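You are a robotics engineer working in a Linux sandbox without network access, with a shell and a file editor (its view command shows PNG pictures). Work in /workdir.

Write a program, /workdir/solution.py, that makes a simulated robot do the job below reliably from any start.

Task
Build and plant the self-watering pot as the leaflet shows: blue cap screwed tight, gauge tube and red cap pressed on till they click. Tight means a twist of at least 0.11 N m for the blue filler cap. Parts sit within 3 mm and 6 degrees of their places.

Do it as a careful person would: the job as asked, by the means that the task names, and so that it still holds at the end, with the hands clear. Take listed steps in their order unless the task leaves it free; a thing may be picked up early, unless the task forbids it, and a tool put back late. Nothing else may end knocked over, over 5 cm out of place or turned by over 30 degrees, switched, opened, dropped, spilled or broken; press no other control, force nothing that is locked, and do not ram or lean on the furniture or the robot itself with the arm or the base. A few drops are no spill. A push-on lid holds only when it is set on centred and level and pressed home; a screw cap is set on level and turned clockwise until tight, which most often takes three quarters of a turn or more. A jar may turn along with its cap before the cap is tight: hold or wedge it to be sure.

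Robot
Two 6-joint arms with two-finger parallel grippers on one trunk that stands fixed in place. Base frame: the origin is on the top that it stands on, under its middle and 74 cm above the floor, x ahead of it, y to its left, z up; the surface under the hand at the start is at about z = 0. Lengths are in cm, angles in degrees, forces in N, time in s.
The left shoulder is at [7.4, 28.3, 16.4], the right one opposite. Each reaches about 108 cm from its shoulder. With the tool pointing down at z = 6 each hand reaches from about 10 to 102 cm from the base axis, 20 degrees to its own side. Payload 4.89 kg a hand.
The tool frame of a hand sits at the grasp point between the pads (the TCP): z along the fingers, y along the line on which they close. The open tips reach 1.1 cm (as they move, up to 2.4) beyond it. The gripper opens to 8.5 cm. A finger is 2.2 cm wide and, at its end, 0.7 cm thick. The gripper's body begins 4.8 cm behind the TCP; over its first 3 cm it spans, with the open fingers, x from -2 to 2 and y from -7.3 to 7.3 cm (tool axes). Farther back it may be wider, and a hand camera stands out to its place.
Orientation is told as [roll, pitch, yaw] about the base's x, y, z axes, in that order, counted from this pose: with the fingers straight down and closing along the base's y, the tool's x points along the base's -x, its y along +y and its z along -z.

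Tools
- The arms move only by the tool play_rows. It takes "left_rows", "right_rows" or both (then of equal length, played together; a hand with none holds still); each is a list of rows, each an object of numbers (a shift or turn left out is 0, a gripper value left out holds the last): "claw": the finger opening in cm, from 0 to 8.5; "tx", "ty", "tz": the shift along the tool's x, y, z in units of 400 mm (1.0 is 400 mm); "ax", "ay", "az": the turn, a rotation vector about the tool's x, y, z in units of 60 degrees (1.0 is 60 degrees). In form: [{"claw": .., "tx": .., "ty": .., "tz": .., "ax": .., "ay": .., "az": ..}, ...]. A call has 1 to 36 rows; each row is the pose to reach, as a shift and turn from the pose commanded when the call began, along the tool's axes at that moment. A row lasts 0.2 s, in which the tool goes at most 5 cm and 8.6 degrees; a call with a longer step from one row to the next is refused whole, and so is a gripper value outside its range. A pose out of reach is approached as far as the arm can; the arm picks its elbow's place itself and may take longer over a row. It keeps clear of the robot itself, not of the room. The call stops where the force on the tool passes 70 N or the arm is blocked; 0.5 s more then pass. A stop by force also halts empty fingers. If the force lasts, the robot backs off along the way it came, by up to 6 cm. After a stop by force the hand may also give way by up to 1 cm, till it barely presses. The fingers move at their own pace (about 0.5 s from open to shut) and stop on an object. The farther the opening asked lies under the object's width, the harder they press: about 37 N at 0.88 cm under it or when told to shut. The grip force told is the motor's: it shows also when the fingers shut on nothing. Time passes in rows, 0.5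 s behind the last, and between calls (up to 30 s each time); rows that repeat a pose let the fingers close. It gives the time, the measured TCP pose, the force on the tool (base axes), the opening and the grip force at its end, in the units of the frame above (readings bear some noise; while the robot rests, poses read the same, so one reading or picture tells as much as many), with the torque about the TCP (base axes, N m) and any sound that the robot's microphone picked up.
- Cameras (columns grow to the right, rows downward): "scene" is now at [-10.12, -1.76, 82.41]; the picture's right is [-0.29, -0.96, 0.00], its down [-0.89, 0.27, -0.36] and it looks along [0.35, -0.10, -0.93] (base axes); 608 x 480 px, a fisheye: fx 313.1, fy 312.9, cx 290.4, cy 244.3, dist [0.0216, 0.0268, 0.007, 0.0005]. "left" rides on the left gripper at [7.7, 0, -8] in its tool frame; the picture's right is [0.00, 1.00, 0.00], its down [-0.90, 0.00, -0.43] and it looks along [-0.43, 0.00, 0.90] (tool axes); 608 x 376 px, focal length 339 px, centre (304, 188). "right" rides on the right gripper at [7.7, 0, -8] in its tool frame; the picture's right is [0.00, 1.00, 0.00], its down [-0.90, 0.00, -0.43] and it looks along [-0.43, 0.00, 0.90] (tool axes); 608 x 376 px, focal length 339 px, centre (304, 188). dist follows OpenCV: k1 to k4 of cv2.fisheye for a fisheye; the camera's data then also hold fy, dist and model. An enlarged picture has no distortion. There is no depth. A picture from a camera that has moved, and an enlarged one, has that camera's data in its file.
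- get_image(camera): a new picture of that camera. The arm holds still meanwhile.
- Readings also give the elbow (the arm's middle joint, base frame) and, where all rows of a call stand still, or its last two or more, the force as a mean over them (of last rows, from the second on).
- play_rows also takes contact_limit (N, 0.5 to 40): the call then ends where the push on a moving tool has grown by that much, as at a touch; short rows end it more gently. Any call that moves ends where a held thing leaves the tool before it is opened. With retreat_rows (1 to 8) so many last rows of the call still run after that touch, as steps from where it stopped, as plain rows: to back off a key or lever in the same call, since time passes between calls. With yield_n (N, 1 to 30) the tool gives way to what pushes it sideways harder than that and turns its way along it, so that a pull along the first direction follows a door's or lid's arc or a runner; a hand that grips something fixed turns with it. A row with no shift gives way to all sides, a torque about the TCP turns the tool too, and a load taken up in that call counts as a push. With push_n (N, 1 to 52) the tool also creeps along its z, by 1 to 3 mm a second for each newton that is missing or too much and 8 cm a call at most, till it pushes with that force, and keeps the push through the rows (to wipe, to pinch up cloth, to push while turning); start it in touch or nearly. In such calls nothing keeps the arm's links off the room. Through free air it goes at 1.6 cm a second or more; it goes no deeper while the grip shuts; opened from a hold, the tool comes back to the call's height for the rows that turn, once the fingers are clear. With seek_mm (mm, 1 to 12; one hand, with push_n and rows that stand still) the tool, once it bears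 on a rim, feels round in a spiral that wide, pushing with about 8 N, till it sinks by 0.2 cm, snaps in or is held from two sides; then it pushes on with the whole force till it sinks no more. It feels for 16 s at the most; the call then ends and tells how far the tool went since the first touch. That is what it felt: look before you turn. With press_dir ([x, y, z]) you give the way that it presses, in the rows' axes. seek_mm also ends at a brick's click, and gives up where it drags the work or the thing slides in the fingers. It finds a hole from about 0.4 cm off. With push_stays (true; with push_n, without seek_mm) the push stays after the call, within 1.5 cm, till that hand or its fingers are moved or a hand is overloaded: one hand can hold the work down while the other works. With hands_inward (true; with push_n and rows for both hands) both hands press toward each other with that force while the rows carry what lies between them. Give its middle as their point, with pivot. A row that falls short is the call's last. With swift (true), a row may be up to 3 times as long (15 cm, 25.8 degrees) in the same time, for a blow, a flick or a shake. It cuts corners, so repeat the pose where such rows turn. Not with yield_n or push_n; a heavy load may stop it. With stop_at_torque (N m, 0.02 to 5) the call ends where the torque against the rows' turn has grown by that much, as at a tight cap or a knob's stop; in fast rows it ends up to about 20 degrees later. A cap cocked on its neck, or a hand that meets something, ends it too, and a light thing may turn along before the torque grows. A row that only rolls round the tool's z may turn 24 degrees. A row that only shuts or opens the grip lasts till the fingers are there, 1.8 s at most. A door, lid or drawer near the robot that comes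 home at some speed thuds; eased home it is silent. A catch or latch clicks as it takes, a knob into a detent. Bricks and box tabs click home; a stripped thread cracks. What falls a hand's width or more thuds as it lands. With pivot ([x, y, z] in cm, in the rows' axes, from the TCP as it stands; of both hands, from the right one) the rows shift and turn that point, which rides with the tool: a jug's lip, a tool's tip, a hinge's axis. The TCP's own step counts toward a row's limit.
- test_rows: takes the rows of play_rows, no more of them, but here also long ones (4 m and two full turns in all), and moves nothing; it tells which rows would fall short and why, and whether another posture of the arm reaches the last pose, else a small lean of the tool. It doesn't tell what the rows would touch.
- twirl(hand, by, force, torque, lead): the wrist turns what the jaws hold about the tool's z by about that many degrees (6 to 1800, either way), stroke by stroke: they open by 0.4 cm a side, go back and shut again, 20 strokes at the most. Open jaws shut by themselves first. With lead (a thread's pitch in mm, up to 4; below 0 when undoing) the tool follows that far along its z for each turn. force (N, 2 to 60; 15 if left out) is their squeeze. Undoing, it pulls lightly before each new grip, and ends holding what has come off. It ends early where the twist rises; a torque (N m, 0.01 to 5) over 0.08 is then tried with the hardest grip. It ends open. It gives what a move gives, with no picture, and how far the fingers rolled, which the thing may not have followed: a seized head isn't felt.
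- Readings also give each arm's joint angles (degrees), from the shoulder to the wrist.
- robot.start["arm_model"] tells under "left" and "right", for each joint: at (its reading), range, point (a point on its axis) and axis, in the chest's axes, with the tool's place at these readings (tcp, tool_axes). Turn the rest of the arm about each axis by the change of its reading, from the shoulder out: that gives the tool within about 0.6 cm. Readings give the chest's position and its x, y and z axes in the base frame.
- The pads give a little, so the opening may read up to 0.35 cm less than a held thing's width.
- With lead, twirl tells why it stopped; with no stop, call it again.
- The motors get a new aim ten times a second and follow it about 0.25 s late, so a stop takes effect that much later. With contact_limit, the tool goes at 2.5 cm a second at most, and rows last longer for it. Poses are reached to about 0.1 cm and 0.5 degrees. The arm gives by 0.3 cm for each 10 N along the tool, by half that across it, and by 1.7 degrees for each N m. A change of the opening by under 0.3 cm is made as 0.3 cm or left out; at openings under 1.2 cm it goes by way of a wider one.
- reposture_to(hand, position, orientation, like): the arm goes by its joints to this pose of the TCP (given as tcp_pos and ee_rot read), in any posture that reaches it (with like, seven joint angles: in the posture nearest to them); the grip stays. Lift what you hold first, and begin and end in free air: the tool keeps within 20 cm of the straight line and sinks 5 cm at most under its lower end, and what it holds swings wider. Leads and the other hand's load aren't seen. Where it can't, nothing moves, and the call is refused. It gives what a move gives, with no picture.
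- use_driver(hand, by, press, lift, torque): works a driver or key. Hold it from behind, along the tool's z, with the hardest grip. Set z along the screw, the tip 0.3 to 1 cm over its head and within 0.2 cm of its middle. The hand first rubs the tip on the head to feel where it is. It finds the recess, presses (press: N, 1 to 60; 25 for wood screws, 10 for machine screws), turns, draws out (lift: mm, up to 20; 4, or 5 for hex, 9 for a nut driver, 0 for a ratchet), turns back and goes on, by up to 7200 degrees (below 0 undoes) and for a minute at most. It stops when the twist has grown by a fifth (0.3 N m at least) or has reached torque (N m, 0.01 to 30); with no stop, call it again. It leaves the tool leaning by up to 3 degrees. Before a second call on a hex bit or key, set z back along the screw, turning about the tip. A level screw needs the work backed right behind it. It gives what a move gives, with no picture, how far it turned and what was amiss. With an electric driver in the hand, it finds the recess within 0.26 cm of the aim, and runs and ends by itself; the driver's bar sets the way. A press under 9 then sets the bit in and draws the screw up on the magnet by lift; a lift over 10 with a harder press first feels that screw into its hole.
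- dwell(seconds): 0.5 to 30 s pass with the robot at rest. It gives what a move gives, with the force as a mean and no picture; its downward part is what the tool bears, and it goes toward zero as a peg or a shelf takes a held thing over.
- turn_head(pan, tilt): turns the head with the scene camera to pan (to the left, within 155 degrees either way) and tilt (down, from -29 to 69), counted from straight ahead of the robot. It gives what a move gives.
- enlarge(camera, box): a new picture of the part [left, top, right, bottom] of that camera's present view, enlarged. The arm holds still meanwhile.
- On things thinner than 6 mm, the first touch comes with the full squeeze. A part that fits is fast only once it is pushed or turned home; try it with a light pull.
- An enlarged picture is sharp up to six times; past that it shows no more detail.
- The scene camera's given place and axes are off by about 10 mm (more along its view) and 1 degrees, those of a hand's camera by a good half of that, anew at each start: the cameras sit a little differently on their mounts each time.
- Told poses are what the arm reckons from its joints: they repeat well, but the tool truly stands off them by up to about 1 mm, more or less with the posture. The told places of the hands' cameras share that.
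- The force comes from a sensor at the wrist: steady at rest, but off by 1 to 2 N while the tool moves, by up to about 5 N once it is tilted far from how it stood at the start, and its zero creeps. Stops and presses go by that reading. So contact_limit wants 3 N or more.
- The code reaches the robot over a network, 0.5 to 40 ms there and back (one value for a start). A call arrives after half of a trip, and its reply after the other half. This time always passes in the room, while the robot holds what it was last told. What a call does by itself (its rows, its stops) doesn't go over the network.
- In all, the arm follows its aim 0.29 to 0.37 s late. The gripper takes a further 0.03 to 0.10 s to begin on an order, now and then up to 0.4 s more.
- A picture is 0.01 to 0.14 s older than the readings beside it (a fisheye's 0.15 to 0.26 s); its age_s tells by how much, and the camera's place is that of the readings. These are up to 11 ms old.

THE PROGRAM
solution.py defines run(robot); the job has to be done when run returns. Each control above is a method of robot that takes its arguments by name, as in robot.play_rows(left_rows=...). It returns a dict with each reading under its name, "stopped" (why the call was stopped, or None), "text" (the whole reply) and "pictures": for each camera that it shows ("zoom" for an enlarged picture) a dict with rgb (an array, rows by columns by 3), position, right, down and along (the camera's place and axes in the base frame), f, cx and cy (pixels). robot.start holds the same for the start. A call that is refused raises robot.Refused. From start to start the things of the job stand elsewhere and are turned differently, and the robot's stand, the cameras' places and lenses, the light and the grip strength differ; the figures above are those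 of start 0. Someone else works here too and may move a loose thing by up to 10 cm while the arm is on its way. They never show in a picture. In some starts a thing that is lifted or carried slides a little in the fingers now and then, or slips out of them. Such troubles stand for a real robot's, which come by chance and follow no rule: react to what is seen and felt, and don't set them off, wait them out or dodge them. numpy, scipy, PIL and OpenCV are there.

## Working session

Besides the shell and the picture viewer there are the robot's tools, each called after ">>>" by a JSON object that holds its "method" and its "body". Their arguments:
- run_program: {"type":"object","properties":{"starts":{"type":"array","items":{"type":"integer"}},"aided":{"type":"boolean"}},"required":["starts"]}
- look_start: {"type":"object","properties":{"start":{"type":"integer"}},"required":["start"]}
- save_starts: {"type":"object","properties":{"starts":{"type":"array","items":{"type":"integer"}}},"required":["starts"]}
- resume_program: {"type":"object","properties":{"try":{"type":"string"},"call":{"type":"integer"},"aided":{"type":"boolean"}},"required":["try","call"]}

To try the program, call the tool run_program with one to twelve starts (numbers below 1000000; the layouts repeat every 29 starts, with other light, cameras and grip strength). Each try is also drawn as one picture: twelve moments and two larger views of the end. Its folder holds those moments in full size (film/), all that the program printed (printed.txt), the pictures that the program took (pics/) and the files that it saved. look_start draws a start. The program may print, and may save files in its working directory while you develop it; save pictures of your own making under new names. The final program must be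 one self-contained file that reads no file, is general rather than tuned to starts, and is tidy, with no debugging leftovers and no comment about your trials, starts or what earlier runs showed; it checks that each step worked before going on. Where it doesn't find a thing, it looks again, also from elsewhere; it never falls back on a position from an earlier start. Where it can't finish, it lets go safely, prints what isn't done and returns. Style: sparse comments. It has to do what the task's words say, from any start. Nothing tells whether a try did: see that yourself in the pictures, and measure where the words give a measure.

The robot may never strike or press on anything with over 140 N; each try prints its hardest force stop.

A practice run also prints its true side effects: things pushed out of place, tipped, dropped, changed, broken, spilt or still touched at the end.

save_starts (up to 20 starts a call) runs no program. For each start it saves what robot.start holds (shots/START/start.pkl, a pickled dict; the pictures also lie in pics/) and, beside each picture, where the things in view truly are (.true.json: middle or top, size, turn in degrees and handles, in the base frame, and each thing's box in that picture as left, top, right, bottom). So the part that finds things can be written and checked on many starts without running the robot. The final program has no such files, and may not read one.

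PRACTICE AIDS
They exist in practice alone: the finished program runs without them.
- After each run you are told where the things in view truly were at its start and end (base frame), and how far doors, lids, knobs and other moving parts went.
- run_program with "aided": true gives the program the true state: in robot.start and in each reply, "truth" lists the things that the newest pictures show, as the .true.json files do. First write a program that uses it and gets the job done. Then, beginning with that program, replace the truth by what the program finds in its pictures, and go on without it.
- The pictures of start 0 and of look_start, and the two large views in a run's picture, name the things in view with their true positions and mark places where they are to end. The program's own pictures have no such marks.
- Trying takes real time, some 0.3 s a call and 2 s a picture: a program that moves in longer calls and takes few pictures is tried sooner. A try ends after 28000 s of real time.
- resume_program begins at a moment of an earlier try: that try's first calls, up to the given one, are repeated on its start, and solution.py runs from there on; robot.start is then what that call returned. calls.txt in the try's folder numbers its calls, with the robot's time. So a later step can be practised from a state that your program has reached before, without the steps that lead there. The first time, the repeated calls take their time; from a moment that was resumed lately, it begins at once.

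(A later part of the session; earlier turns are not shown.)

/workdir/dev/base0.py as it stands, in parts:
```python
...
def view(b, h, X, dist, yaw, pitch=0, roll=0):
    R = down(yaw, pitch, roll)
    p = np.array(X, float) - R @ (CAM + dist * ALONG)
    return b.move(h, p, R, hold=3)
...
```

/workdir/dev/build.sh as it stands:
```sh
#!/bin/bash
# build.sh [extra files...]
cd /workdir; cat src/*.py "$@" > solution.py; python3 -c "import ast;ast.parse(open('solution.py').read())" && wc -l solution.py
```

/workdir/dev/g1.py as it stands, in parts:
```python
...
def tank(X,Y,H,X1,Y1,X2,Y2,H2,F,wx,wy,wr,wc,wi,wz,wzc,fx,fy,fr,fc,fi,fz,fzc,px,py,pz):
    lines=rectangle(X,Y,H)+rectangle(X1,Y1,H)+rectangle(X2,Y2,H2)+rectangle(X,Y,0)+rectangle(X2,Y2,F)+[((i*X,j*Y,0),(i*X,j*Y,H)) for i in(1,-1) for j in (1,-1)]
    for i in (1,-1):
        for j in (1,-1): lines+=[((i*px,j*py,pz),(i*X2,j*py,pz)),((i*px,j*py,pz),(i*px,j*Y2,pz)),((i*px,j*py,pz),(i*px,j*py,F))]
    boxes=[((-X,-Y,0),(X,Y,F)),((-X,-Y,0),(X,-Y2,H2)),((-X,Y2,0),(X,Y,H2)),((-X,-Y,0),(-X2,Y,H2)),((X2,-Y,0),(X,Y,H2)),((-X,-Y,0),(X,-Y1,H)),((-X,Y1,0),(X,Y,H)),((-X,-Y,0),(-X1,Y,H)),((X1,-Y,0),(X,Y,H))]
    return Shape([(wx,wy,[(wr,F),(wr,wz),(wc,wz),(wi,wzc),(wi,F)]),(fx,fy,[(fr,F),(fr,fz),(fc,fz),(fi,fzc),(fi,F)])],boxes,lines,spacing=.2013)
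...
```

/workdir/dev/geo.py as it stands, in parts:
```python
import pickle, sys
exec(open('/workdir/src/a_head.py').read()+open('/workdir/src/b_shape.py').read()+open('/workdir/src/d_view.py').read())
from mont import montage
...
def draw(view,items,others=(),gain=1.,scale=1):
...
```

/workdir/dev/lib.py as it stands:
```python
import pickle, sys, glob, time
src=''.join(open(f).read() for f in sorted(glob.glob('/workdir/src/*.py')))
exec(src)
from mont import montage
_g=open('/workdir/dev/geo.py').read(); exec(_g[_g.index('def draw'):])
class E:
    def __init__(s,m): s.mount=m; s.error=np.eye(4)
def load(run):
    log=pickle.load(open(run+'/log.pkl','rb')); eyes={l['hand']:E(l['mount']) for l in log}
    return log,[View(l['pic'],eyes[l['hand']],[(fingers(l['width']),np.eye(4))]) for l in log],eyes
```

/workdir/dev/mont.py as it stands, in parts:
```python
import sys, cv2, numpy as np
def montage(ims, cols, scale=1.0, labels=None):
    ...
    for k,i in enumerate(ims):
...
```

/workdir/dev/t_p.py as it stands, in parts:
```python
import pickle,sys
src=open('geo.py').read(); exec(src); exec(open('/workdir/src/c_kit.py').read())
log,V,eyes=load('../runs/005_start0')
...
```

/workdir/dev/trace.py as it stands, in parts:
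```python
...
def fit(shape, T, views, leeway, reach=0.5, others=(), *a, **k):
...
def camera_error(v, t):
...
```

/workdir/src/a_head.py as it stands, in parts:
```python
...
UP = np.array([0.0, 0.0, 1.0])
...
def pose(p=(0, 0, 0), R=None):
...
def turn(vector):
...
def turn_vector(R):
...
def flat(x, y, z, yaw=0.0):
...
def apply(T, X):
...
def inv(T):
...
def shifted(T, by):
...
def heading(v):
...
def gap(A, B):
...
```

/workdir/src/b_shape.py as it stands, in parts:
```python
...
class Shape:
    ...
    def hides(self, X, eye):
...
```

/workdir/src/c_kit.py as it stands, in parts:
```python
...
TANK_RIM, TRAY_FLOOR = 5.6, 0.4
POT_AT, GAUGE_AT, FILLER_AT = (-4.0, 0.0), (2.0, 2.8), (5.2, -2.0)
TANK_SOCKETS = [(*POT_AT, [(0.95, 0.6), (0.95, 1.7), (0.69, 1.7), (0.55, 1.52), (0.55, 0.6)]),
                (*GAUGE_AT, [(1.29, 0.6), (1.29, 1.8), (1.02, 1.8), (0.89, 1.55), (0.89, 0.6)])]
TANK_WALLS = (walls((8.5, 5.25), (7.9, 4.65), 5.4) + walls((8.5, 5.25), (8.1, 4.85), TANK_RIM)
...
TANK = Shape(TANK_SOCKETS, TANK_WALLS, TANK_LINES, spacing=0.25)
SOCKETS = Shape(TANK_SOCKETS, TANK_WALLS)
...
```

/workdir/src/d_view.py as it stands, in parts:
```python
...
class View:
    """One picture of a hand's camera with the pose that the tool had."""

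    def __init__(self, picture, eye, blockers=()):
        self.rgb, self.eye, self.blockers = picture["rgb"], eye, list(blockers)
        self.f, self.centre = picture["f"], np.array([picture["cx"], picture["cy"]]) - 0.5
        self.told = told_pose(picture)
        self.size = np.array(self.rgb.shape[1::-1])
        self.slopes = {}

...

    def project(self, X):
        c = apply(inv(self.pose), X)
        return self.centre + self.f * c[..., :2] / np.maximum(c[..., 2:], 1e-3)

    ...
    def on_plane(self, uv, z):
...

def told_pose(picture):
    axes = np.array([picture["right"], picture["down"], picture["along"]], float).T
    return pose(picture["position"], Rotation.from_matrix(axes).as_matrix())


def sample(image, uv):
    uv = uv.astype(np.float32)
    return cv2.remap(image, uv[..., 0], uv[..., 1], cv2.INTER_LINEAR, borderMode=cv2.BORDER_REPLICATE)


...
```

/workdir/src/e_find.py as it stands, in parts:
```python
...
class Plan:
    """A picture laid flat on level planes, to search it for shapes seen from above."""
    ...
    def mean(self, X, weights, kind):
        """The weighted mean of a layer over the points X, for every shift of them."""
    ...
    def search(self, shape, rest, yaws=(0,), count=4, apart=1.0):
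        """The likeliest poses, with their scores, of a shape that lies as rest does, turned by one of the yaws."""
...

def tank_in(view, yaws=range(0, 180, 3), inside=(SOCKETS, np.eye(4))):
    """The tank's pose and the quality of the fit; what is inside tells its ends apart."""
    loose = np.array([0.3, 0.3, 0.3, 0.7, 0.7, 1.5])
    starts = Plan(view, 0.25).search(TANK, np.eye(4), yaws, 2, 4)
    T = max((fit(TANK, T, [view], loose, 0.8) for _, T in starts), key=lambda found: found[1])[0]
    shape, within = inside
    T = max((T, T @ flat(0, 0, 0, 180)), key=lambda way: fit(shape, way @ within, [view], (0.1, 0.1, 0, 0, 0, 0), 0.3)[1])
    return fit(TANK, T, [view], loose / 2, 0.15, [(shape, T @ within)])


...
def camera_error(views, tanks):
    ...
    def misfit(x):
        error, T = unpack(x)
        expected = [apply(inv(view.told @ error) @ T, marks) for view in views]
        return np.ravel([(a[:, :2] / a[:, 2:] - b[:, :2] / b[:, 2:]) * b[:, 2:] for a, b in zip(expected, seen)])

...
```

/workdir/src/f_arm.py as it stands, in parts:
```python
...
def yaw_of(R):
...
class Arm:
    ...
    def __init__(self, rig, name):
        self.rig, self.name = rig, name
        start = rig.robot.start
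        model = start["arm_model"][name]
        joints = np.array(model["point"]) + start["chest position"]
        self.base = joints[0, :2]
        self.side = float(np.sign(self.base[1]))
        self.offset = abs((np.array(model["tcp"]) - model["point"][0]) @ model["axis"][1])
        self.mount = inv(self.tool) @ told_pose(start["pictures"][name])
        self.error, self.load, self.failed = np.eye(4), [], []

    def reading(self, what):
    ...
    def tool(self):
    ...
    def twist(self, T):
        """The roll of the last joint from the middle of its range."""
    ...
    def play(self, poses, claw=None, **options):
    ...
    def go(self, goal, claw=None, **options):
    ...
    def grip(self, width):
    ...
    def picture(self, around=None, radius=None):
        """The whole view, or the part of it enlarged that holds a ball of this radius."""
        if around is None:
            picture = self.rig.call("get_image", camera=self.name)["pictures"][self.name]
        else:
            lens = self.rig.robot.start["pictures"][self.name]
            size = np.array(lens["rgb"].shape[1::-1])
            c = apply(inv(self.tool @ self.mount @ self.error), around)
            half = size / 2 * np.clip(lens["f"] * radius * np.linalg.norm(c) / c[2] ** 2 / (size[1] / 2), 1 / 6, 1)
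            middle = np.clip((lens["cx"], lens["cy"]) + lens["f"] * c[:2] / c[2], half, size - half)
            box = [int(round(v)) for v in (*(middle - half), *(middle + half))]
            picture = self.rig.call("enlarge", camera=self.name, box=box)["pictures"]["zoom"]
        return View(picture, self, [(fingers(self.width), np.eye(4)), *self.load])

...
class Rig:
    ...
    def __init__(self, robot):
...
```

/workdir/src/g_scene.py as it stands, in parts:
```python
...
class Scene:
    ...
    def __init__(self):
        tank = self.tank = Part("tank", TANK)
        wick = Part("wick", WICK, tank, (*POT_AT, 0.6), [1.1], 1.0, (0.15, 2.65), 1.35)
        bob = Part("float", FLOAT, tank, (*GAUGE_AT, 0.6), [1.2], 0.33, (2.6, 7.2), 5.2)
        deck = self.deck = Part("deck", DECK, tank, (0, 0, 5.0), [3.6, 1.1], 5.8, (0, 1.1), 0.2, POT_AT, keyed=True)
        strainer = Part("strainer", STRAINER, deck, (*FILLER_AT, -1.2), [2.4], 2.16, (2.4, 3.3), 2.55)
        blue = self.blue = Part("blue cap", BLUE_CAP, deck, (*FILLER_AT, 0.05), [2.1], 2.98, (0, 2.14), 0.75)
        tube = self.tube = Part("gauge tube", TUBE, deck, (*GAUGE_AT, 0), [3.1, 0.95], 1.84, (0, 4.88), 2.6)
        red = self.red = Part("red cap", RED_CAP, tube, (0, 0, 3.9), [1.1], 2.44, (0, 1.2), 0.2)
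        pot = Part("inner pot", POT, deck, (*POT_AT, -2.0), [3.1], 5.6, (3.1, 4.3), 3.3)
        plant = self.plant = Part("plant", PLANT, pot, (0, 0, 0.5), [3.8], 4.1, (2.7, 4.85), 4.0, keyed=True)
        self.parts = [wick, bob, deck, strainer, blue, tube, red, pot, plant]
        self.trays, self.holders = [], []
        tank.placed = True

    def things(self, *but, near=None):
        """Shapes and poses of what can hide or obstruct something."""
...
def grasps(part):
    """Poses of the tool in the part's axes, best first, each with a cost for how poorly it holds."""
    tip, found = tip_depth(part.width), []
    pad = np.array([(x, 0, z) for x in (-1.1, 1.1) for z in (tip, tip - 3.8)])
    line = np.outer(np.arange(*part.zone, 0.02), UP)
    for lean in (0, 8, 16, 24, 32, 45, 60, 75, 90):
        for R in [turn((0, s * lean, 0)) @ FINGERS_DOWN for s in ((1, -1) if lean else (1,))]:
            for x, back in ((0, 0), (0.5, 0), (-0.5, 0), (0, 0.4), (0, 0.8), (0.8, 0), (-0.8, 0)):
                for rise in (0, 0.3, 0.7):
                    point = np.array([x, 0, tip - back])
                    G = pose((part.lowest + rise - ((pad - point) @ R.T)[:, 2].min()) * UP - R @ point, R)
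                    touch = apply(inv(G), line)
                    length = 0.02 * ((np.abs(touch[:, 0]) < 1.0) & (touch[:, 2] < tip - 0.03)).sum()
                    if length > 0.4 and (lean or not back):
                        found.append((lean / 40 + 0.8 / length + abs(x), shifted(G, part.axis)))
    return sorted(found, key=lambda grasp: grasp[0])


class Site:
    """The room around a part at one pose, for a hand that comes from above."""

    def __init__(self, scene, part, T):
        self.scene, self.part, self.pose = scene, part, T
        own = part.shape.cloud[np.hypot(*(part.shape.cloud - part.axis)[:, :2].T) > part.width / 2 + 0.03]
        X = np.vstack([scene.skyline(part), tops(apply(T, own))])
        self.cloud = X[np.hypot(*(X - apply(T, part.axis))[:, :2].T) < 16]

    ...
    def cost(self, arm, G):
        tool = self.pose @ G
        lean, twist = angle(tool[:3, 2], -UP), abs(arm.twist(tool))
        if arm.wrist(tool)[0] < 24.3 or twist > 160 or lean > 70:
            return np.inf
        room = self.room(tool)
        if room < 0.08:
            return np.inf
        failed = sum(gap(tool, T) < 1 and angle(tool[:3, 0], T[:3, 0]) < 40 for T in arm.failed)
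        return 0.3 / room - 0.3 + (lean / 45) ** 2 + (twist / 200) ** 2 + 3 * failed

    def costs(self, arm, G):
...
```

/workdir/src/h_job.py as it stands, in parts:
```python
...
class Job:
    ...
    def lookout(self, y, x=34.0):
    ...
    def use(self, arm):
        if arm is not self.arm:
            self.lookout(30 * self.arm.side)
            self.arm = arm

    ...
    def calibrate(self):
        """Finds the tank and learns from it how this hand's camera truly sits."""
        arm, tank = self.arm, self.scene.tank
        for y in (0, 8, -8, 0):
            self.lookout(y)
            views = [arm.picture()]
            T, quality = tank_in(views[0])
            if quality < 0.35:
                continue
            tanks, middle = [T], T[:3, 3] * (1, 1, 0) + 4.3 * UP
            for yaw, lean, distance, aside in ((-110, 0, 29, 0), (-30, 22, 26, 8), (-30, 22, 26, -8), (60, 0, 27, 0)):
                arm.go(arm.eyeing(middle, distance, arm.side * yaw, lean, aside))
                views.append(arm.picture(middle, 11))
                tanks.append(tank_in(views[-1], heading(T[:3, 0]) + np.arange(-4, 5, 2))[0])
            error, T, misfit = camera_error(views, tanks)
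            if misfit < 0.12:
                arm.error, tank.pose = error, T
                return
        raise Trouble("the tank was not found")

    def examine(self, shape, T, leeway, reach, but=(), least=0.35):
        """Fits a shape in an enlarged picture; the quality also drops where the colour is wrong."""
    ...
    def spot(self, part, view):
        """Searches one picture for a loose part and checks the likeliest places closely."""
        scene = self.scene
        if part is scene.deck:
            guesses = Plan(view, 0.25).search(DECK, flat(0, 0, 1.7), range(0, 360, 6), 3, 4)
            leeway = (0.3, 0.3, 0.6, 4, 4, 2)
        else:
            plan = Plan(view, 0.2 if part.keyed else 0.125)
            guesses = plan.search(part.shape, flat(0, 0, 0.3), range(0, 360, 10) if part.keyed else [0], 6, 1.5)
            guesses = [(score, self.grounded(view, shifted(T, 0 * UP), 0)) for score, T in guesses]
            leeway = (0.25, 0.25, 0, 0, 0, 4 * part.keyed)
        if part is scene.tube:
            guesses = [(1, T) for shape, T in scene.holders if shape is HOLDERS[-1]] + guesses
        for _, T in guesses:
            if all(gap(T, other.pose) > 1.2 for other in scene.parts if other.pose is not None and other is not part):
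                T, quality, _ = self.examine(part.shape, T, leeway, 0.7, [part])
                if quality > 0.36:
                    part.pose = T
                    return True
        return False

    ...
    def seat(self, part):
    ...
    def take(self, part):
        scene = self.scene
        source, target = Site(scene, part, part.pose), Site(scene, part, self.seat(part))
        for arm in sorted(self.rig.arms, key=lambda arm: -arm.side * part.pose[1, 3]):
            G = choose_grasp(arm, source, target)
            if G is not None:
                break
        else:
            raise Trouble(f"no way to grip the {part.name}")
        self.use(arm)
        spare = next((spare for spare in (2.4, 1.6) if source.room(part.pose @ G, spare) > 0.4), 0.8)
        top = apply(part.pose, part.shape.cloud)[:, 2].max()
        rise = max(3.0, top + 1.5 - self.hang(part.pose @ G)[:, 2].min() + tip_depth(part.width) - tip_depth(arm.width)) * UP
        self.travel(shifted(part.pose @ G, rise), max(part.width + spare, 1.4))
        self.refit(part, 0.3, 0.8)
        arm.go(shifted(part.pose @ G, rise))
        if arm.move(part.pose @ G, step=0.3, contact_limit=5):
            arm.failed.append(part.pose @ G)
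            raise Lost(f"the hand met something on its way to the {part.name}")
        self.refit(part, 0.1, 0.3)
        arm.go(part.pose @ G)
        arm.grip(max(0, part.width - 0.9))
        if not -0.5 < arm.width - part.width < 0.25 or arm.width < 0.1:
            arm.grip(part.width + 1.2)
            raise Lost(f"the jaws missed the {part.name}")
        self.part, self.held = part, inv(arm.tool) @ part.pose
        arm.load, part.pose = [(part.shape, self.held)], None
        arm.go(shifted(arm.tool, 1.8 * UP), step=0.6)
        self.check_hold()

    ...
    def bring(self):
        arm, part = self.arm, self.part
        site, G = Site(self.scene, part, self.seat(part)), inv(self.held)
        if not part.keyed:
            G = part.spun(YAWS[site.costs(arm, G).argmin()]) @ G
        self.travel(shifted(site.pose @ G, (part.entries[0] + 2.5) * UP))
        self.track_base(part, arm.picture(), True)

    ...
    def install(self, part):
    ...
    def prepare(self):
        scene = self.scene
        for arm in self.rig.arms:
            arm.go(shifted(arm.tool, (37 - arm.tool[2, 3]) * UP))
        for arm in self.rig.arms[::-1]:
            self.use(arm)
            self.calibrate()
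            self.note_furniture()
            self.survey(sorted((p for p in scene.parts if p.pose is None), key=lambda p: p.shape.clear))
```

```bash
cd /workdir; cut -c1-230 runs/009_start0/log.txt | grep -v note_holder; echo; tail -12 runs/009_start1/log.txt | cut -c1-200; cat runs/009_start8/log.txt | cut -c1-300
```

```text
  28.9 camera [-0.46 -0.    0.19] [-0.23 -0.13 -0.9 ] tank [39.52  7.22] 155.1 misfit 0.019
  33.2 #1 note_furniture TRAY q0.61 p1.00 n708 at [ 34.09 -26.66   0.  ] d [-0.1   0.09  0.  ] r [0.  0.  0.1]
  34.9 #6 spot WICK q0.37 p0.27 n139 at [42.88  4.65 -0.  ] d [0.02 0.17 0.  ] r [0. 0. 0.]
  34.9 #7 spot WICK q0.03 p0.61 n138 at [43.57  6.94  0.  ] d [ 0.09 -0.06  0.  ] r [0. 0. 0.]
  34.9 #8 spot WICK q0.20 p0.82 n182 at [ 53.09 -11.32   0.  ] d [0.3  0.05 0.  ] r [0. 0. 0.]
  34.9 #9 spot WICK q0.21 p0.66 n187 at [53.07  5.63  0.  ] d [0.15 0.02 0.  ] r [0. 0. 0.]
  34.9 #10 spot WICK q0.16 p0.53 n187 at [57.03 -9.11  0.  ] d [-0.04  0.12  0.  ] r [0. 0. 0.]
  34.9 #11 spot WICK q0.22 p0.57 n187 at [52.66  2.51 -0.  ] d [ 0.37 -0.08  0.  ] r [0. 0. 0.]
  34.9 #12 spot FLOAT q0.35 p0.16 n225 at [ 27.63 -20.66   0.4 ] d [-0.04 -0.02  0.  ] r [0. 0. 0.]
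  34.9 #13 spot FLOAT q0.20 p0.14 n281 at [ 53.81 -59.89   0.  ] d [ 0.14 -0.33  0.  ] r [0. 0. 0.]
  34.9 #14 spot FLOAT q0.19 p0.15 n282 at [ 53.53 -61.32   0.  ] d [-0.01  0.01  0.  ] r [0. 0. 0.]
  34.9 #15 spot FLOAT q0.08 p0.18 n273 at [ 46.11 -12.91   0.  ] d [-0.14  0.1   0.  ] r [0. 0. 0.]
  34.9 #16 spot FLOAT q0.17 p0.10 n286 at [ 15.07 -58.1   -0.  ] d [0.02 0.08 0.  ] r [0. 0. 0.]
  34.9 #17 spot FLOAT q0.21 p0.11 n287 at [ 52.54 -58.11   0.  ] d [-0.  -0.3  0. ] r [0. 0. 0.]
  34.9 #18 spot DECK q0.21 p0.46 n628 at [51.47 -7.03  1.93] d [-0.07 -0.03  0.23] r [ 0.8  2.3 -4.1]
  34.9 #19 spot DECK q0.16 p0.46 n640 at [ 52.77 -49.39   1.37] d [-0.02  0.11 -0.33] r [2.5 1.5 3.9]
  34.9 #20 spot DECK q0.23 p0.18 n679 at [ 44.45 -20.32   2.06] d [-0.09 -0.07  0.36] r [ 0.3  0.4 -0.5]
  34.9 #21 spot STRAINER q0.91 p0.76 n168 at [ 25.47 -31.16   0.4 ] d [ 0.04 -0.04  0.  ] r [0. 0. 0.]
  34.9 #22 spot BLUE_CAP q0.84 p0.53 n265 at [24.19 -9.56  0.  ] d [-0.04  0.17  0.  ] r [0. 0. 0.]
  34.9 #23 spot RED_CAP q0.95 p0.51 n180 at [ 34.21 -21.04   0.4 ] d [-0.08 -0.02  0.  ] r [0. 0. 0.]
  34.9 #24 spot POT q0.89 p0.39 n335 at [ 40.39 -21.84   0.4 ] d [-0.01  0.05  0.  ] r [0. 0. 0.]
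  34.9 #25 spot PLANT q0.63 p0.48 n247 at [ 39.08 -31.81   0.4 ] d [ 0.   -0.01  0.  ] r [ 0.   0.  -1.6]
  34.9 #26 spot TUBE q0.22 p1.00 n357 at [ 28.39 -21.4    0.4 ] d [ 0.34 -0.25  0.  ] r [0. 0. 0.]
  34.9 #27 spot TUBE q0.21 p1.00 n279 at [ 36.87 -31.36   0.4 ] d [0.08 0.02 0.  ] r [0. 0. 0.]
  34.9 #28 spot TUBE q0.23 p1.00 n460 at [ 53.26 -20.74   0.  ] d [ 0.09 -0.18  0.  ] r [0. 0. 0.]
  34.9 #29 spot TUBE q0.26 p1.00 n154 at [ 38.05 -32.48   0.4 ] d [0.02 0.14 0.  ] r [0. 0. 0.]
  63.7 camera [-0.55  0.43  0.19] [ 0.21 -0.6  -0.06] tank [39.64  7.16] 155.0 misfit 0.025
  67.9 #30 note_furniture TRAY q0.69 p1.00 n708 at [35.04 31.99  0.  ] d [0.06 0.21 0.  ] r [ 0.   0.  -0.3]
  70.0 #43 spot WICK q0.56 p0.75 n91 at [28.07 37.99  0.4 ] d [ 0.03 -0.12  0.  ] r [0. 0. 0.]
  70.0 #44 spot FLOAT q0.76 p0.76 n122 at [28.06 32.    0.4 ] d [-0.1 -0.   0. ] r [0. 0. 0.]
  70.0 #45 spot DECK q0.79 p0.74 n613 at [39.59 25.18  1.57] d [ 0.19  0.05 -0.13] r [-1.9 -1.2 -1.3]
  70.0 #46 spot TUBE q0.54 p1.00 n346 at [28.05 25.5   0.4 ] d [-0.01 -0.   -0.  ] r [0. 0. 0.]
  70.0 == wick
  70.0 grasp wick left lean 8 yaw 30 twist 3 room 1.00 G [0.25 0.14 3.93] 0.3s
  76.6 #47 refit WICK q0.83 p0.66 n160 at [28.11 38.01  0.4 ] d [0.04 0.02 0.  ] r [0. 0. 0.]
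  81.5   l play_rows {'contact_limit': 5} tcp [28.4  38.17  4.33] F [-0.3  1.   1.2] M [-0.09 -0.07  0.02] w 3.43 
  81.5 #48 refit WICK q0.85 p0.55 n158 at [28.12 37.99  0.4 ] d [ 0.01 -0.02  0.  ] r [0. 0. 0.]
  84.1   grip 0.10 -> 0.99 37.0 F [0.2 0.8 1.7]
  86.3 #49 check_hold WICK q0.77 p0.36 n99 at [28.07 37.94  2.2 ] d [ 0.04 -0.03 -0.03] r [-0.1  0.8  0. ]
  92.4 #50 track_base TANK q0.82 p1.00 n411 at [39.66  7.14  0.  ] d [ 0.02 -0.02  0.  ] r [0. 0. 0.]
  92.4 #51 check_hold WICK q0.52 p0.40 n99 at [43.25  5.51  4.24] d [ 0.01  0.04 -0.01] r [-0.2 -0.1 -0. ]
  92.4 #52 track_base TANK q0.69 p1.00 n90 at [39.65  7.14  0.  ] d [-0.01 -0.    0.  ] r [0. 0. 0.]
  93.8 #53 check_hold WICK q0.62 p0.30 n116 at [43.22  5.49  2.13] d [ 0.04  0.03 -0.  ] r [-0.  0.  0.]
  93.8 #54 track_base TANK q0.64 p1.00 n41 at [39.63  7.16  0.  ] d [-0.02  0.03  0.  ] r [0. 0. 0.]
  98.5   l play_rows {'contact_limit': 4} tcp [43.58  5.38  4.76] F [-0.3 -0.2  1.1] M [-0.06 -0.01  0.03] w 0.99 stopped in row 15 (left hand): the force on the tool changed by as much as was asked; the commanded pose now l
  98.5 rest wick over seat 0.24
  99.9   grip 1.80 -> 1.88 0.1 F [0.  0.2 0.8]
 102.1 #55 standoff WICK q0.64 p0.51 n157 at [43.28  5.52  0.83] d [0.03 0.04 0.23] r [ 0.2  0.5 -0. ]
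 102.1 == float
 102.1 grasp float left lean 8 yaw 15 twist 5 room 1.00 G [0.27 0.07 7.77] 0.2s
 106.8 #56 refit FLOAT q0.89 p0.67 n254 at [28.08 31.99  0.4 ] d [ 0.02 -0.    0.  ] r [0. 0. 0.]
 112.2   l play_rows {'contact_limit': 5} tcp [28.34 32.04  8.21] F [-0.1  0.5  0.8] M [-0.05 -0.04  0.  ] w 2.77 
 112.2 #57 refit FLOAT q0.89 p0.68 n251 at [28.09 31.98  0.4 ] d [ 0.01 -0.02  0.  ] r [0. 0. 0.]
 114.9   grip 0.00 -> 0.36 31.6 F [0.3 0.6 0.7]
 117.3 #58 check_hold FLOAT q0.85 p0.73 n147 at [28.09 32.01  2.23] d [0.01 0.03 0.  ] r [-0.1  0.7  0. ]
 123.0 #59 track_base TANK q0.82 p1.00 n434 at [39.66  7.15  0.  ] d [ 0.03 -0.01  0.  ] r [0. 0. 0.]
 123.0 #60 check_hold FLOAT q0.80 p0.69 n147 at [36.65  5.46  4.32] d [-0.01  0.04  0.03] r [-0.1 -0.1  0. ]
 123.0 #61 track_base TANK q0.80 p1.00 n341 at [39.66  7.14  0.  ] d [-0.   -0.01  0.  ] r [0. 0. 0.]
 124.5 #62 check_hold FLOAT q0.85 p0.53 n149 at [36.61  5.54  2.15] d [-0.    0.06  0.01] r [-0.2  0.1  0. ]
 124.5 #63 track_base TANK q0.77 p1.00 n260 at [39.67  7.17  0.  ] d [0.01 0.02 0.  ] r [0. 0. 0.]
 125.8 #64 check_hold FLOAT q0.83 p0.56 n164 at [36.73  5.54  2.15] d [0.   0.06 0.01] r [-0.2  0.1  0. ]
 125.8 #65 track_base TANK q0.73 p1.00 n260 at [39.69  7.16  0.  ] d [ 0.02 -0.01  0.  ] r [0. 0. 0.]
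 130.7   l play_rows {'contact_limit': 4} tcp [36.89  5.49  8.54] F [-0.3  1.   1. ] M [-0.15 -0.05  0.03] w 0.33 stopped in row 15 (left hand): the force on the tool changed by as much as was asked; the commanded pose now l
 130.7 rest float over seat 0.22
 132.1   grip 1.40 -> 1.39 0.0 F [0.2 1.1 0.9]
 134.5 #66 standoff FLOAT q0.86 p0.48 n261 at [36.72  5.48  0.8 ] d [0.03 0.02 0.2 ] r [-0.  -0.1  0. ]
 134.5 == deck
 134.5 grasp deck left lean 2 yaw 53 twist 50 room 0.60 G [-4.    0.    2.15] 0.4s
 141.0 #67 refit DECK q0.76 p0.67 n440 at [39.57 25.22  1.7 ] d [-0.03  0.04  0.13] r [ 0.3  0.5 -0. ]
 145.9   l play_rows {'contact_limit': 5} tcp [40.08 29.24  3.75] F [-0.4 -0.4  0.7] M [ 0.05 -0.08  0.02] w 8.25 
 145.9 #68 refit DECK q0.76 p0.64 n392 at [39.58 25.21  1.72] d [ 0.01 -0.01  0.02] r [-0.1  0.3 -0.1]
 148.7   grip 4.90 -> 5.78 29.8 F [ 0.  -0.4  1.1]
 151.1 #69 check_hold DECK q0.77 p0.62 n378 at [39.52 25.08  3.59] d [ 0.06 -0.08 -0.09] r [ 0.5  1.  -0.2]
 157.0 #70 track_base TANK q0.00 p1.00 n0 at [39.69  7.16  0.  ] d [ 0.  0. -0.] r [0. 0. 0.]
 157.0 trouble the tank is not where it was

  66.4 #32 note_holder H3 q0.75 p0.59 n316 at [22.97 25.35  0.4 ] d [-0.28 -0.13  0.  ] r [0. 0. 0.]
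  66.4 #33 note_holder H0 q0.71 p0.59 n227 at [22.99 37.83  0.4 ] d [ 0.11 -0.15  0.  ] r [0. 0. 0.]
  66.4 #34 note_holder H1 q0.31 p0.49 n280 at [22.98 38.04  0.4 ] d [0.11 0.06 0.  ] r [0. 0. 0.]
  66.4 #35 note_holder H2 q0.31 p0.38 n298 at [23.   38.15  0.4 ] d [0.13 0.18 0.  ] r [0. 0. 0.]
  66.4 #36 note_holder H3 q0.25 p0.32 n316 at [23.08 38.22  0.4 ] d [0.21 0.25 0.  ] r [0. 0. 0.]
  68.4 #37 spot FLOAT q0.78 p0.70 n214 at [22.94 31.82  0.4 ] d [ 0.08 -0.05  0.  ] r [0. 0. 0.]
  68.4 #38 spot DECK q0.77 p0.74 n611 at [34.84 24.65  1.46] d [ 0.    0.03 -0.24] r [-2.5 -0.1 -1.9]
  68.4 #39 spot TUBE q0.58 p1.00 n436 at [22.93 25.33  0.4 ] d [-0.03 -0.02 -0.  ] r [0. 0. 0.]
  68.4 == wick
  68.4 grasp wick right lean 8 yaw -30 twist -86 room 0.16 G [-0.3   0.17  3.93] 1.2s
  77.6 #40 refit WICK q0.18 p0.18 n180 at [19.84 -4.01  0.  ] d [-0.29 -0.51  0.  ] r [0. 0. 0.]
  77.6 trouble the wick is not where it was
  21.4   r play_rows {} tcp [36.29 14.9  19.92] F [ 1.  -1.2 -0.9] M [ 0.12  0.16 -0.11] w 8.51  right hand out of reach, approached as far as the arm can: row 6 (row 6: the arm would meet the other arm; short by 0.8 cm and 0.0 degrees)
  21.4 trouble the right hand did not get there (out of reach)
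```

```bash
cd /workdir/dev; cat > t_m.py <<'E'
from lib import *
np.set_printoptions(precision=3, suppress=True, linewidth=170)
for run in ('../runs/007_start1','../runs/007_start3'):
  log,V,eyes=load(run)
  for h in ('left',):
    for l,v in zip(log,V):
        if l['hand']==h and l['tag'] in('side','mid','cal','calz'):
            M=inv(pose(*l['pose']))@v.told; D=M@inv(l['mount']); print(l['tag'],D[:3,3],turn_vector(D[:3,:3]), l['pose'][0], np.array(l['pic']['position']))
E
python3 t_m.py; cat ../shots/0/pics/*left.json | head -c 700; cd ../runs/009_start0; python3 ../../dev/mont.py /tmp/m.png 4 0.6 ov/0{47,48,49,50,53,54,55,62,63,68,69,70}.jpg
```

```text
side [-0.054  0.037  0.022] [-0.075 -0.042 -0.019] [37.27 30.2  35.58] [33.59 30.15 45.93]
mid [-0.031  0.036 -0.042] [-0.029  0.044 -0.035] [36.34  0.12 35.66] [32.7   0.1  46.09]
cal [-0.113  0.051 -0.011] [-0.044 -0.003 -0.043] [31.86  3.52 22.6 ] [35.66 10.17 30.45]
calz [-0.113  0.051 -0.011] [-0.044 -0.003 -0.043] [31.86  3.52 22.6 ] [35.66 10.17 30.45]
cal [-0.045  0.034 -0.002] [-0.06   0.037 -0.002] [31.12 -1.43 21.21] [27.18  0.82 31.24]
calz [-0.045  0.034 -0.002] [-0.06   0.037 -0.002] [31.12 -1.43 21.21] [27.18  0.82 31.24]
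cal [ 0.036  0.109 -0.01 ] [-0.036  0.029 -0.064] [26.95 -4.48 22.58] [ 23.02 -11.19  30.46]
calz [ 0.036  0.109 -0.01 ] [-0.036  0.029 -0.061] [26.95 -4.48 22.58] [ 23.02 -11.19  30.46]
side [-0.053 -0.006  0.02 ] [-0.022 -0.065  0.021] [37.37 30.   35.56] [33.69 30.04 45.92]
mid [-0.075 -0.021  0.04 ] [-0.072 -0.036  0.028] [36.45 -0.02 35.67] [32.86  0.04 46.03]
cal [-0.042 -0.09  -0.027] [-0.031 -0.25  -0.002] [38.9   5.9  22.63] [42.75 12.61 30.5 ]
calz [-0.042 -0.09  -0.027] [-0.028 -0.25  -0.002] [38.9   5.9  22.63] [42.75 12.61 30.5 ]
cal [-0.025 -0.027  0.02 ] [ 0.036 -0.034  0.052] [38.37  0.73 21.1 ] [34.43  3.05 31.12]
calz [-0.025 -0.027  0.02 ] [ 0.036 -0.034  0.052] [38.37  0.73 21.1 ] [34.43  3.05 31.12]
cal [-0.054 -0.025 -0.004] [-0.164 -0.083  0.009] [34.28 -2.26 22.59] [30.43 -8.93 30.46]
calz [-0.054 -0.025 -0.004] [-0.164 -0.083  0.009] [34.28 -2.26 22.59] [30.43 -8.93 30.46]
{"position": [52.65, 33.86, 34.86], "right": [0.0008, 1.0, -0.0002], "down": [0.9025, -0.0006, 0.4308], "along": [0.4308, -0.0005, -0.9025], "f": 338.8, "cx": 304.0, "cy": 188.0, "age_s": 0.046}
```

View /tmp/m.png

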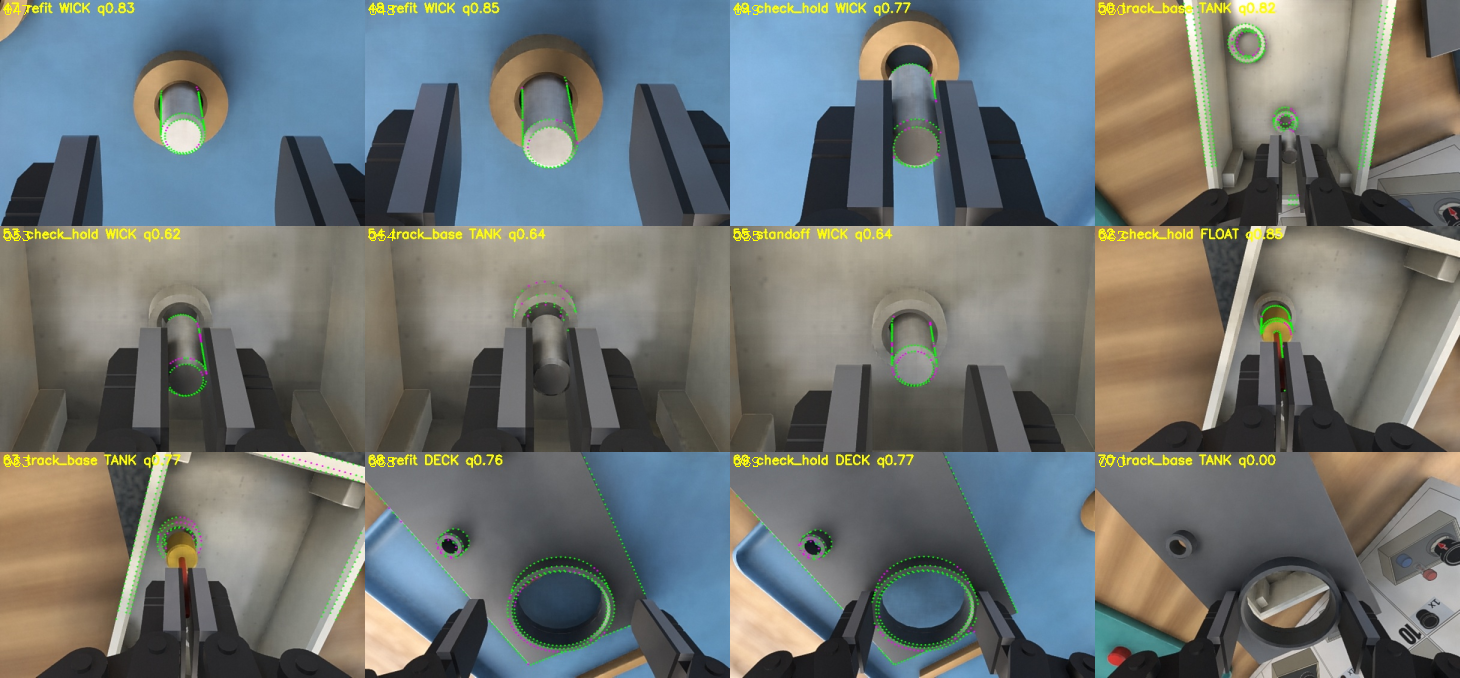

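```bash
cd /workdir/dev; cat > t_m.py <<'E'
from lib import *
np.set_printoptions(precision=3, suppress=True, linewidth=170)
for s in (1,3,8,10,21,22):
  log,V,eyes=load(f'../runs/007_start{s}')
  for h in ('left','right'):
    L=[(l,v) for l,v in zip(log,V) if l['hand']==h and l['tag'] in('mid','calz')]
    vs=[v for l,v in L]; T=tank_in(vs[0])[0]
    tanks=[T]+[tank_in(v,heading(T[:3,0])+np.arange(-4,5,2))[0] for v in vs[1:]]
    a=camera_error(vs,tanks); rel=[inv(v.pose)@t for v,t in zip(vs,tanks)]
    for l,v in L: v.told=pose(*l['pose'])@l['mount']
    b=camera_error(vs,[v.pose@r for v,r in zip(vs,rel)])
    print(s,h,'%.3f %.3f'%(a[2],b[2]),a[0][:3,3],b[0][:3,3])
E
python3 t_m.py
```

```text
1 left 0.034 0.024 [ 0.21   0.237 -0.107] [ 0.291  0.233 -0.095]
1 right 0.021 0.021 [-0.048  0.401 -0.512] [-0.033  0.389 -0.519]
3 left 0.026 0.018 [-0.247 -0.536  0.346] [-0.314 -0.512  0.38 ]
3 right 0.022 0.027 [ 0.443 -0.398 -0.63 ] [ 0.516 -0.414 -0.646]
8 left 0.034 0.036 [-0.472 -0.081  0.203] [-0.515 -0.057  0.195]
8 right 0.037 0.027 [ 0.036 -0.434  0.553] [ 0.038 -0.396  0.553]
10 left 0.042 0.045 [ 0.033  0.045 -0.482] [ 0.084  0.132 -0.45 ]
10 right 0.022 0.024 [0.046 0.255 0.391] [0.041 0.253 0.353]
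21 left 0.045 0.039 [0.279 0.621 0.056] [0.273 0.672 0.085]
21 right 0.056 0.052 [-0.016  0.225  0.189] [0.001 0.161 0.164]
22 left 0.504 0.490 [ 0.683 -0.434  0.617] [ 0.69  -0.458  0.572]
22 right 0.030 0.030 [ 0.152  0.01  -0.384] [ 0.143 -0.022 -0.377]
```

```bash
cd /workdir/dev; cat > t_m.py <<'E'
from lib import *
np.set_printoptions(precision=2, suppress=True, linewidth=170)
log,V,eyes=load(f'../runs/007_start22')
vs=[v for l,v in zip(log,V) if l['hand']=='left' and l['tag'] in('mid','calz')]
T,q=tank_in(vs[0]); F=[(T,q)]+[tank_in(v,heading(T[:3,0])+np.arange(-4,5,2)) for v in vs[1:]]
for t,q in F: print(t[:3,3],turn_vector(t[:3,:3]),q)
cv2.imwrite('/tmp/m.png',montage([draw(v,[(TANK,t)]) for v,(t,q) in zip(vs,F)],2,1))
E
python3 t_m.py
```

```text
[32.73  4.72  1.04] [  0.32  -0.41 174.49] 0.715324807280137
[32.96  5.8   0.83] [ -0.17  -0.93 174.5 ] 0.7880280693595604
[33.11  4.56 -0.11] [  0.2   -0.7  174.67] 0.5523106643277247
[33.1   4.4   0.81] [  0.42   0.83 174.54] 0.7960411324651259
```

View /tmp/m.png

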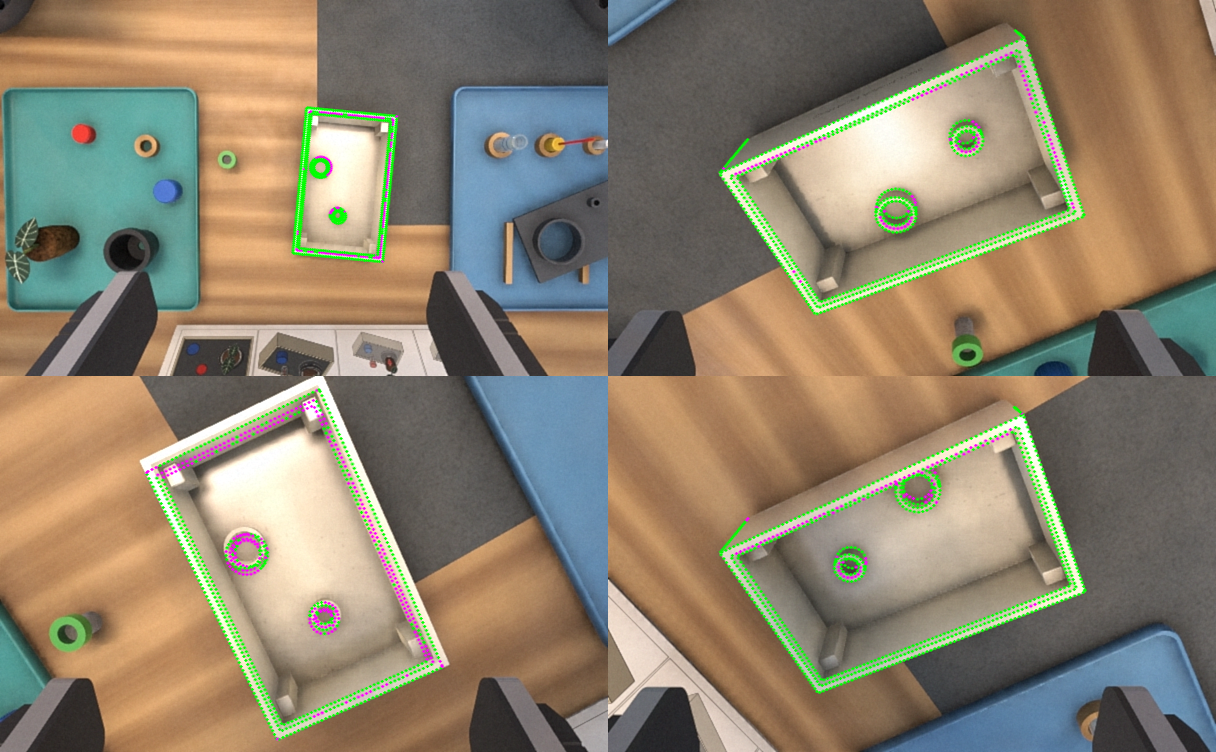

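```bash
cd /workdir; python3 - <<'E'
import re
def sub(f,*pairs):
    s=open(f).read()
    for a,b in zip(pairs[::2],pairs[1::2]):
        assert a in s,(f,a)
        s=s.replace(a,b)
    open(f,'w').write(s)
open('dev/sub.py','w').write('''def sub(f,*pairs):
    f='/workdir/'+f; s=open(f).read()
    for a,b in zip(pairs[::2],pairs[1::2]):
        assert a in s,(f,a)
        s=s.replace(a,b)
    open(f,'w').write(s)
def block(f,start,end,new):
    f='/workdir/'+f; s=open(f).read(); i=s.index(start); j=s.index(end,i+1) if end else len(s)
    open(f,'w').write(s[:i]+new+s[j:])
''')
exec(open('dev/sub.py').read())
block('src/d_view.py','    def __init__(self, picture, eye','    def project','''    def __init__(self, picture, tool, mount, blockers=()):
        self.rgb, self.tool, self.pose, self.blockers = picture["rgb"], tool, tool @ mount, list(blockers)
        self.f, self.centre = picture["f"], np.array([picture["cx"], picture["cy"]]) - 0.5
        self.size = np.array(self.rgb.shape[1::-1])
        self.slopes = {}

''')
block('src/d_view.py','def told_pose','def sample','')
sub('src/f_arm.py','''        self.mount = inv(self.tool) @ told_pose(start["pictures"][name])
        self.error, self.load, self.failed = np.eye(4), [], []''','''        self.lens = start["pictures"][name]
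        axes = np.array([self.lens["right"], self.lens["down"], self.lens["along"]], float).T
        self.mount = inv(self.tool) @ pose(self.lens["position"], Rotation.from_matrix(axes).as_matrix())
        self.load, self.failed = [], []''',
'''            lens = self.rig.robot.start["pictures"][self.name]
''','''            lens = self.lens
''','self.tool @ self.mount @ self.error','self.tool @ self.mount','View(picture, self, [','View(picture, self.tool, self.mount, [')
sub('src/e_find.py','''def tank_in(view, yaws=range(0, 180, 3), inside=(SOCKETS, np.eye(4))):''','''def tank_in(view, yaws=range(0, 180, 3), heights=(0,), inside=(SOCKETS, np.eye(4))):''',
'''    starts = Plan(view, 0.25).search(TANK, np.eye(4), yaws, 2, 4)
    T = max((fit(TANK, T, [view], loose, 0.8) for _, T in starts), key=lambda found: found[1])[0]
''','''    T = Plan(view, 0.25).search(TANK, np.eye(4), yaws, 1)[0][1]
    rim = view.project(apply(T, TANK_RIM * UP))
    starts = [pose(view.on_plane(rim, TANK_RIM + z) - TANK_RIM * UP, T[:3, :3]) for z in heights]
    T = max((fit(TANK, T, [view], loose, 0.7) for T in starts), key=lambda found: found[1])[0]
''','view.told @ error','view.pose @ error')
sub('src/c_kit.py','[(0.95, 0.6), (0.95, 1.7), (0.69, 1.7), (0.55, 1.52), (0.55, 0.6)]','[(0.95, 0.8), (0.95, 1.7), (0.69, 1.7), (0.55, 1.52), (0.55, 0.8)]',
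'[(1.29, 0.6), (1.29, 1.8), (1.02, 1.8), (0.89, 1.55), (0.89, 0.6)]','[(1.29, 0.8), (1.29, 1.8), (1.02, 1.8), (0.89, 1.55), (0.89, 0.8)]')
sub('src/g_scene.py','(*POT_AT, 0.6), [1.1], 1.0, (0.15, 2.65), 1.35)','(*POT_AT, 0.8), [0.9], 1.0, (0.15, 2.65), 1.25)','(*GAUGE_AT, 0.6), [1.2]','(*GAUGE_AT, 0.8), [1.0]','[3.6, 1.1]','[3.8, 1.1]','[3.1, 0.95]','[3.3, 0.95]',
'lean / 40 + 0.8 / length','lean / 25 + 0.8 / length',
'''    def __init__(self, scene, part, T):
        self.scene, self.part, self.pose = scene, part, T
''','''    def __init__(self, scene, part, T, seat=False):
        self.scene, self.part, self.pose, self.marks = scene, part, T, None
        if seat:
            marks = apply(part.base.pose, part.base.shape.points)
            reach = np.hypot(*part.shape.points[:, :2].T).max() + 1
            marks = marks[(np.hypot(*(marks - T[:3, 3])[:, :2].T) < reach) & (marks[:, 2] > T[2, 3] + 0.5)]
            self.marks = marks[::1 + len(marks) // 40]
''',
'''        return 0.3 / room - 0.3 + (lean / 45) ** 2 + (twist / 200) ** 2 + 3 * failed
''','''        return 0.3 / room - 0.3 + (lean / 45) ** 2 + (twist / 200) ** 2 + 3 * failed + self.blindness(arm, tool)

    def blindness(self, arm, tool):
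        """A cost for how little of the seat the camera sees with the part held over it."""
        if self.marks is None:
            return 0.0
        rise = (self.part.entries[0] + 1) * UP
        camera = shifted(tool, rise) @ arm.mount
        ahead = apply(inv(camera), self.marks)
        seen = (np.abs(ahead[:, :2]) < ahead[:, 2:] * (0.85, 0.52)).all(1)
        for shape, T in [*self.scene.things(self.part, near=self.pose), (self.part.shape, shifted(self.pose, rise))]:
            if not shape.clear:
                seen[seen] = ~shape.hides(apply(inv(T), self.marks[seen]), apply(inv(T), camera[:3, 3]))
        return 0.3 / (seen.mean() + 0.08) - 0.3
''')
sub('src/h_job.py','''            self.lookout(30 * self.arm.side)
            self.arm = arm''','''            self.lookout(42 * self.arm.side, 38)
            self.arm = arm''',
'T, quality = tank_in(views[0])','T, quality = tank_in(views[0], heights=heights)',
'''        arm, tank = self.arm, self.scene.tank
''','''        arm, tank, heights = self.arm, self.scene.tank, (-0.9, 0, 0.9)
''','heading(T[:3, 0]) + np.arange(-4, 5, 2))[0])','heading(T[:3, 0]) + np.arange(-4, 5, 2), heights)[0])',
'arm.error, tank.pose = error, T','arm.mount, tank.pose = arm.mount @ error, T',
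'Site(scene, part, self.seat(part))','Site(scene, part, self.seat(part), True)','Site(self.scene, part, self.seat(part)), inv','Site(self.scene, part, self.seat(part), True), inv',
'''        for _, T in guesses:
            if all(gap(T, other.pose) > 1.2 for other in scene.parts if other.pose is not None and other is not part):
                T, quality, _ = self.examine(part.shape, T, leeway, 0.7, [part])
                if quality > 0.36:''','''        for score, T in guesses:
            taken = [other.pose for other in scene.parts if other.pose is not None and other is not part]
            in_tank = (np.abs(apply(inv(scene.tank.pose), T[:3, 3])[:2]) < (9, 5.8)).all()
            if score > 0.08 and not in_tank and all(gap(T, other) > 1.2 for other in taken):
                T, quality, _ = self.examine(part.shape, T, leeway, 0.7, [part])
                if quality > 0.4:''',
'''            arm.go(shifted(arm.tool, (37 - arm.tool[2, 3]) * UP))
        for arm in self.rig.arms[::-1]:
''','''            arm.go(shifted(arm.tool, (37 - arm.tool[2, 3]) * UP))
        self.arm = self.rig.arms[1]
        for arm in self.rig.arms:
''')
E
cat > dev/x1.py <<'E'

def _fasten(self, part):
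    arm, scene = self.arm, self.scene
    over = lambda: (arm.tool @ self.held)[2, 3] - self.seat(part)[2, 3]
    log("rest", part.name, "over seat %.2f" % over())
    if part in (scene.tube, scene.red):
        for i in range(14):
            arm.play([shifted(arm.tool, -0.1 * UP)] * 3)
            F = np.array(arm.reading("contact_force")); log("  press over %.2f" % over(), F)
            if F[2] > 30: break
    if part is scene.blue:
        for i in range(24):
            if arm.twist(arm.tool) < -135:
                arm.grip(4); T = arm.tool
                arm.go(pose(T[:3, 3], turn(270 * UP) @ T[:3, :3])); arm.grip(2.1)
            T = arm.tool; c = (T @ self.held)[:3, 3]
            arm.play([flat(*c, -a) @ pose(-c) @ T for a in (8, 16, 24, 30, 30)], push_n=10, stop_at_torque=0.16)
            log("  screw", 30 * i + 30, "yaw %.0f over %.2f" % (yaw_of(arm.tool[:3, :3]), over()))
            if abs(arm.reading("moment")[2]) > 0.14: break
Job.fasten = _fasten
def run(robot):
    job = Job(robot)
    try:
        job.prepare()
        for part in job.scene.parts:
            log("==", part.name)
            job.install(part)
        job.lookout(-30)
    except Trouble as t:
        print("trouble", t); log("trouble", t)
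    print("cpu %.0f" % _time.process_time())
E
dev/build.sh dev/trace.py dev/x1.py
```

```text
1199 solution.py
```

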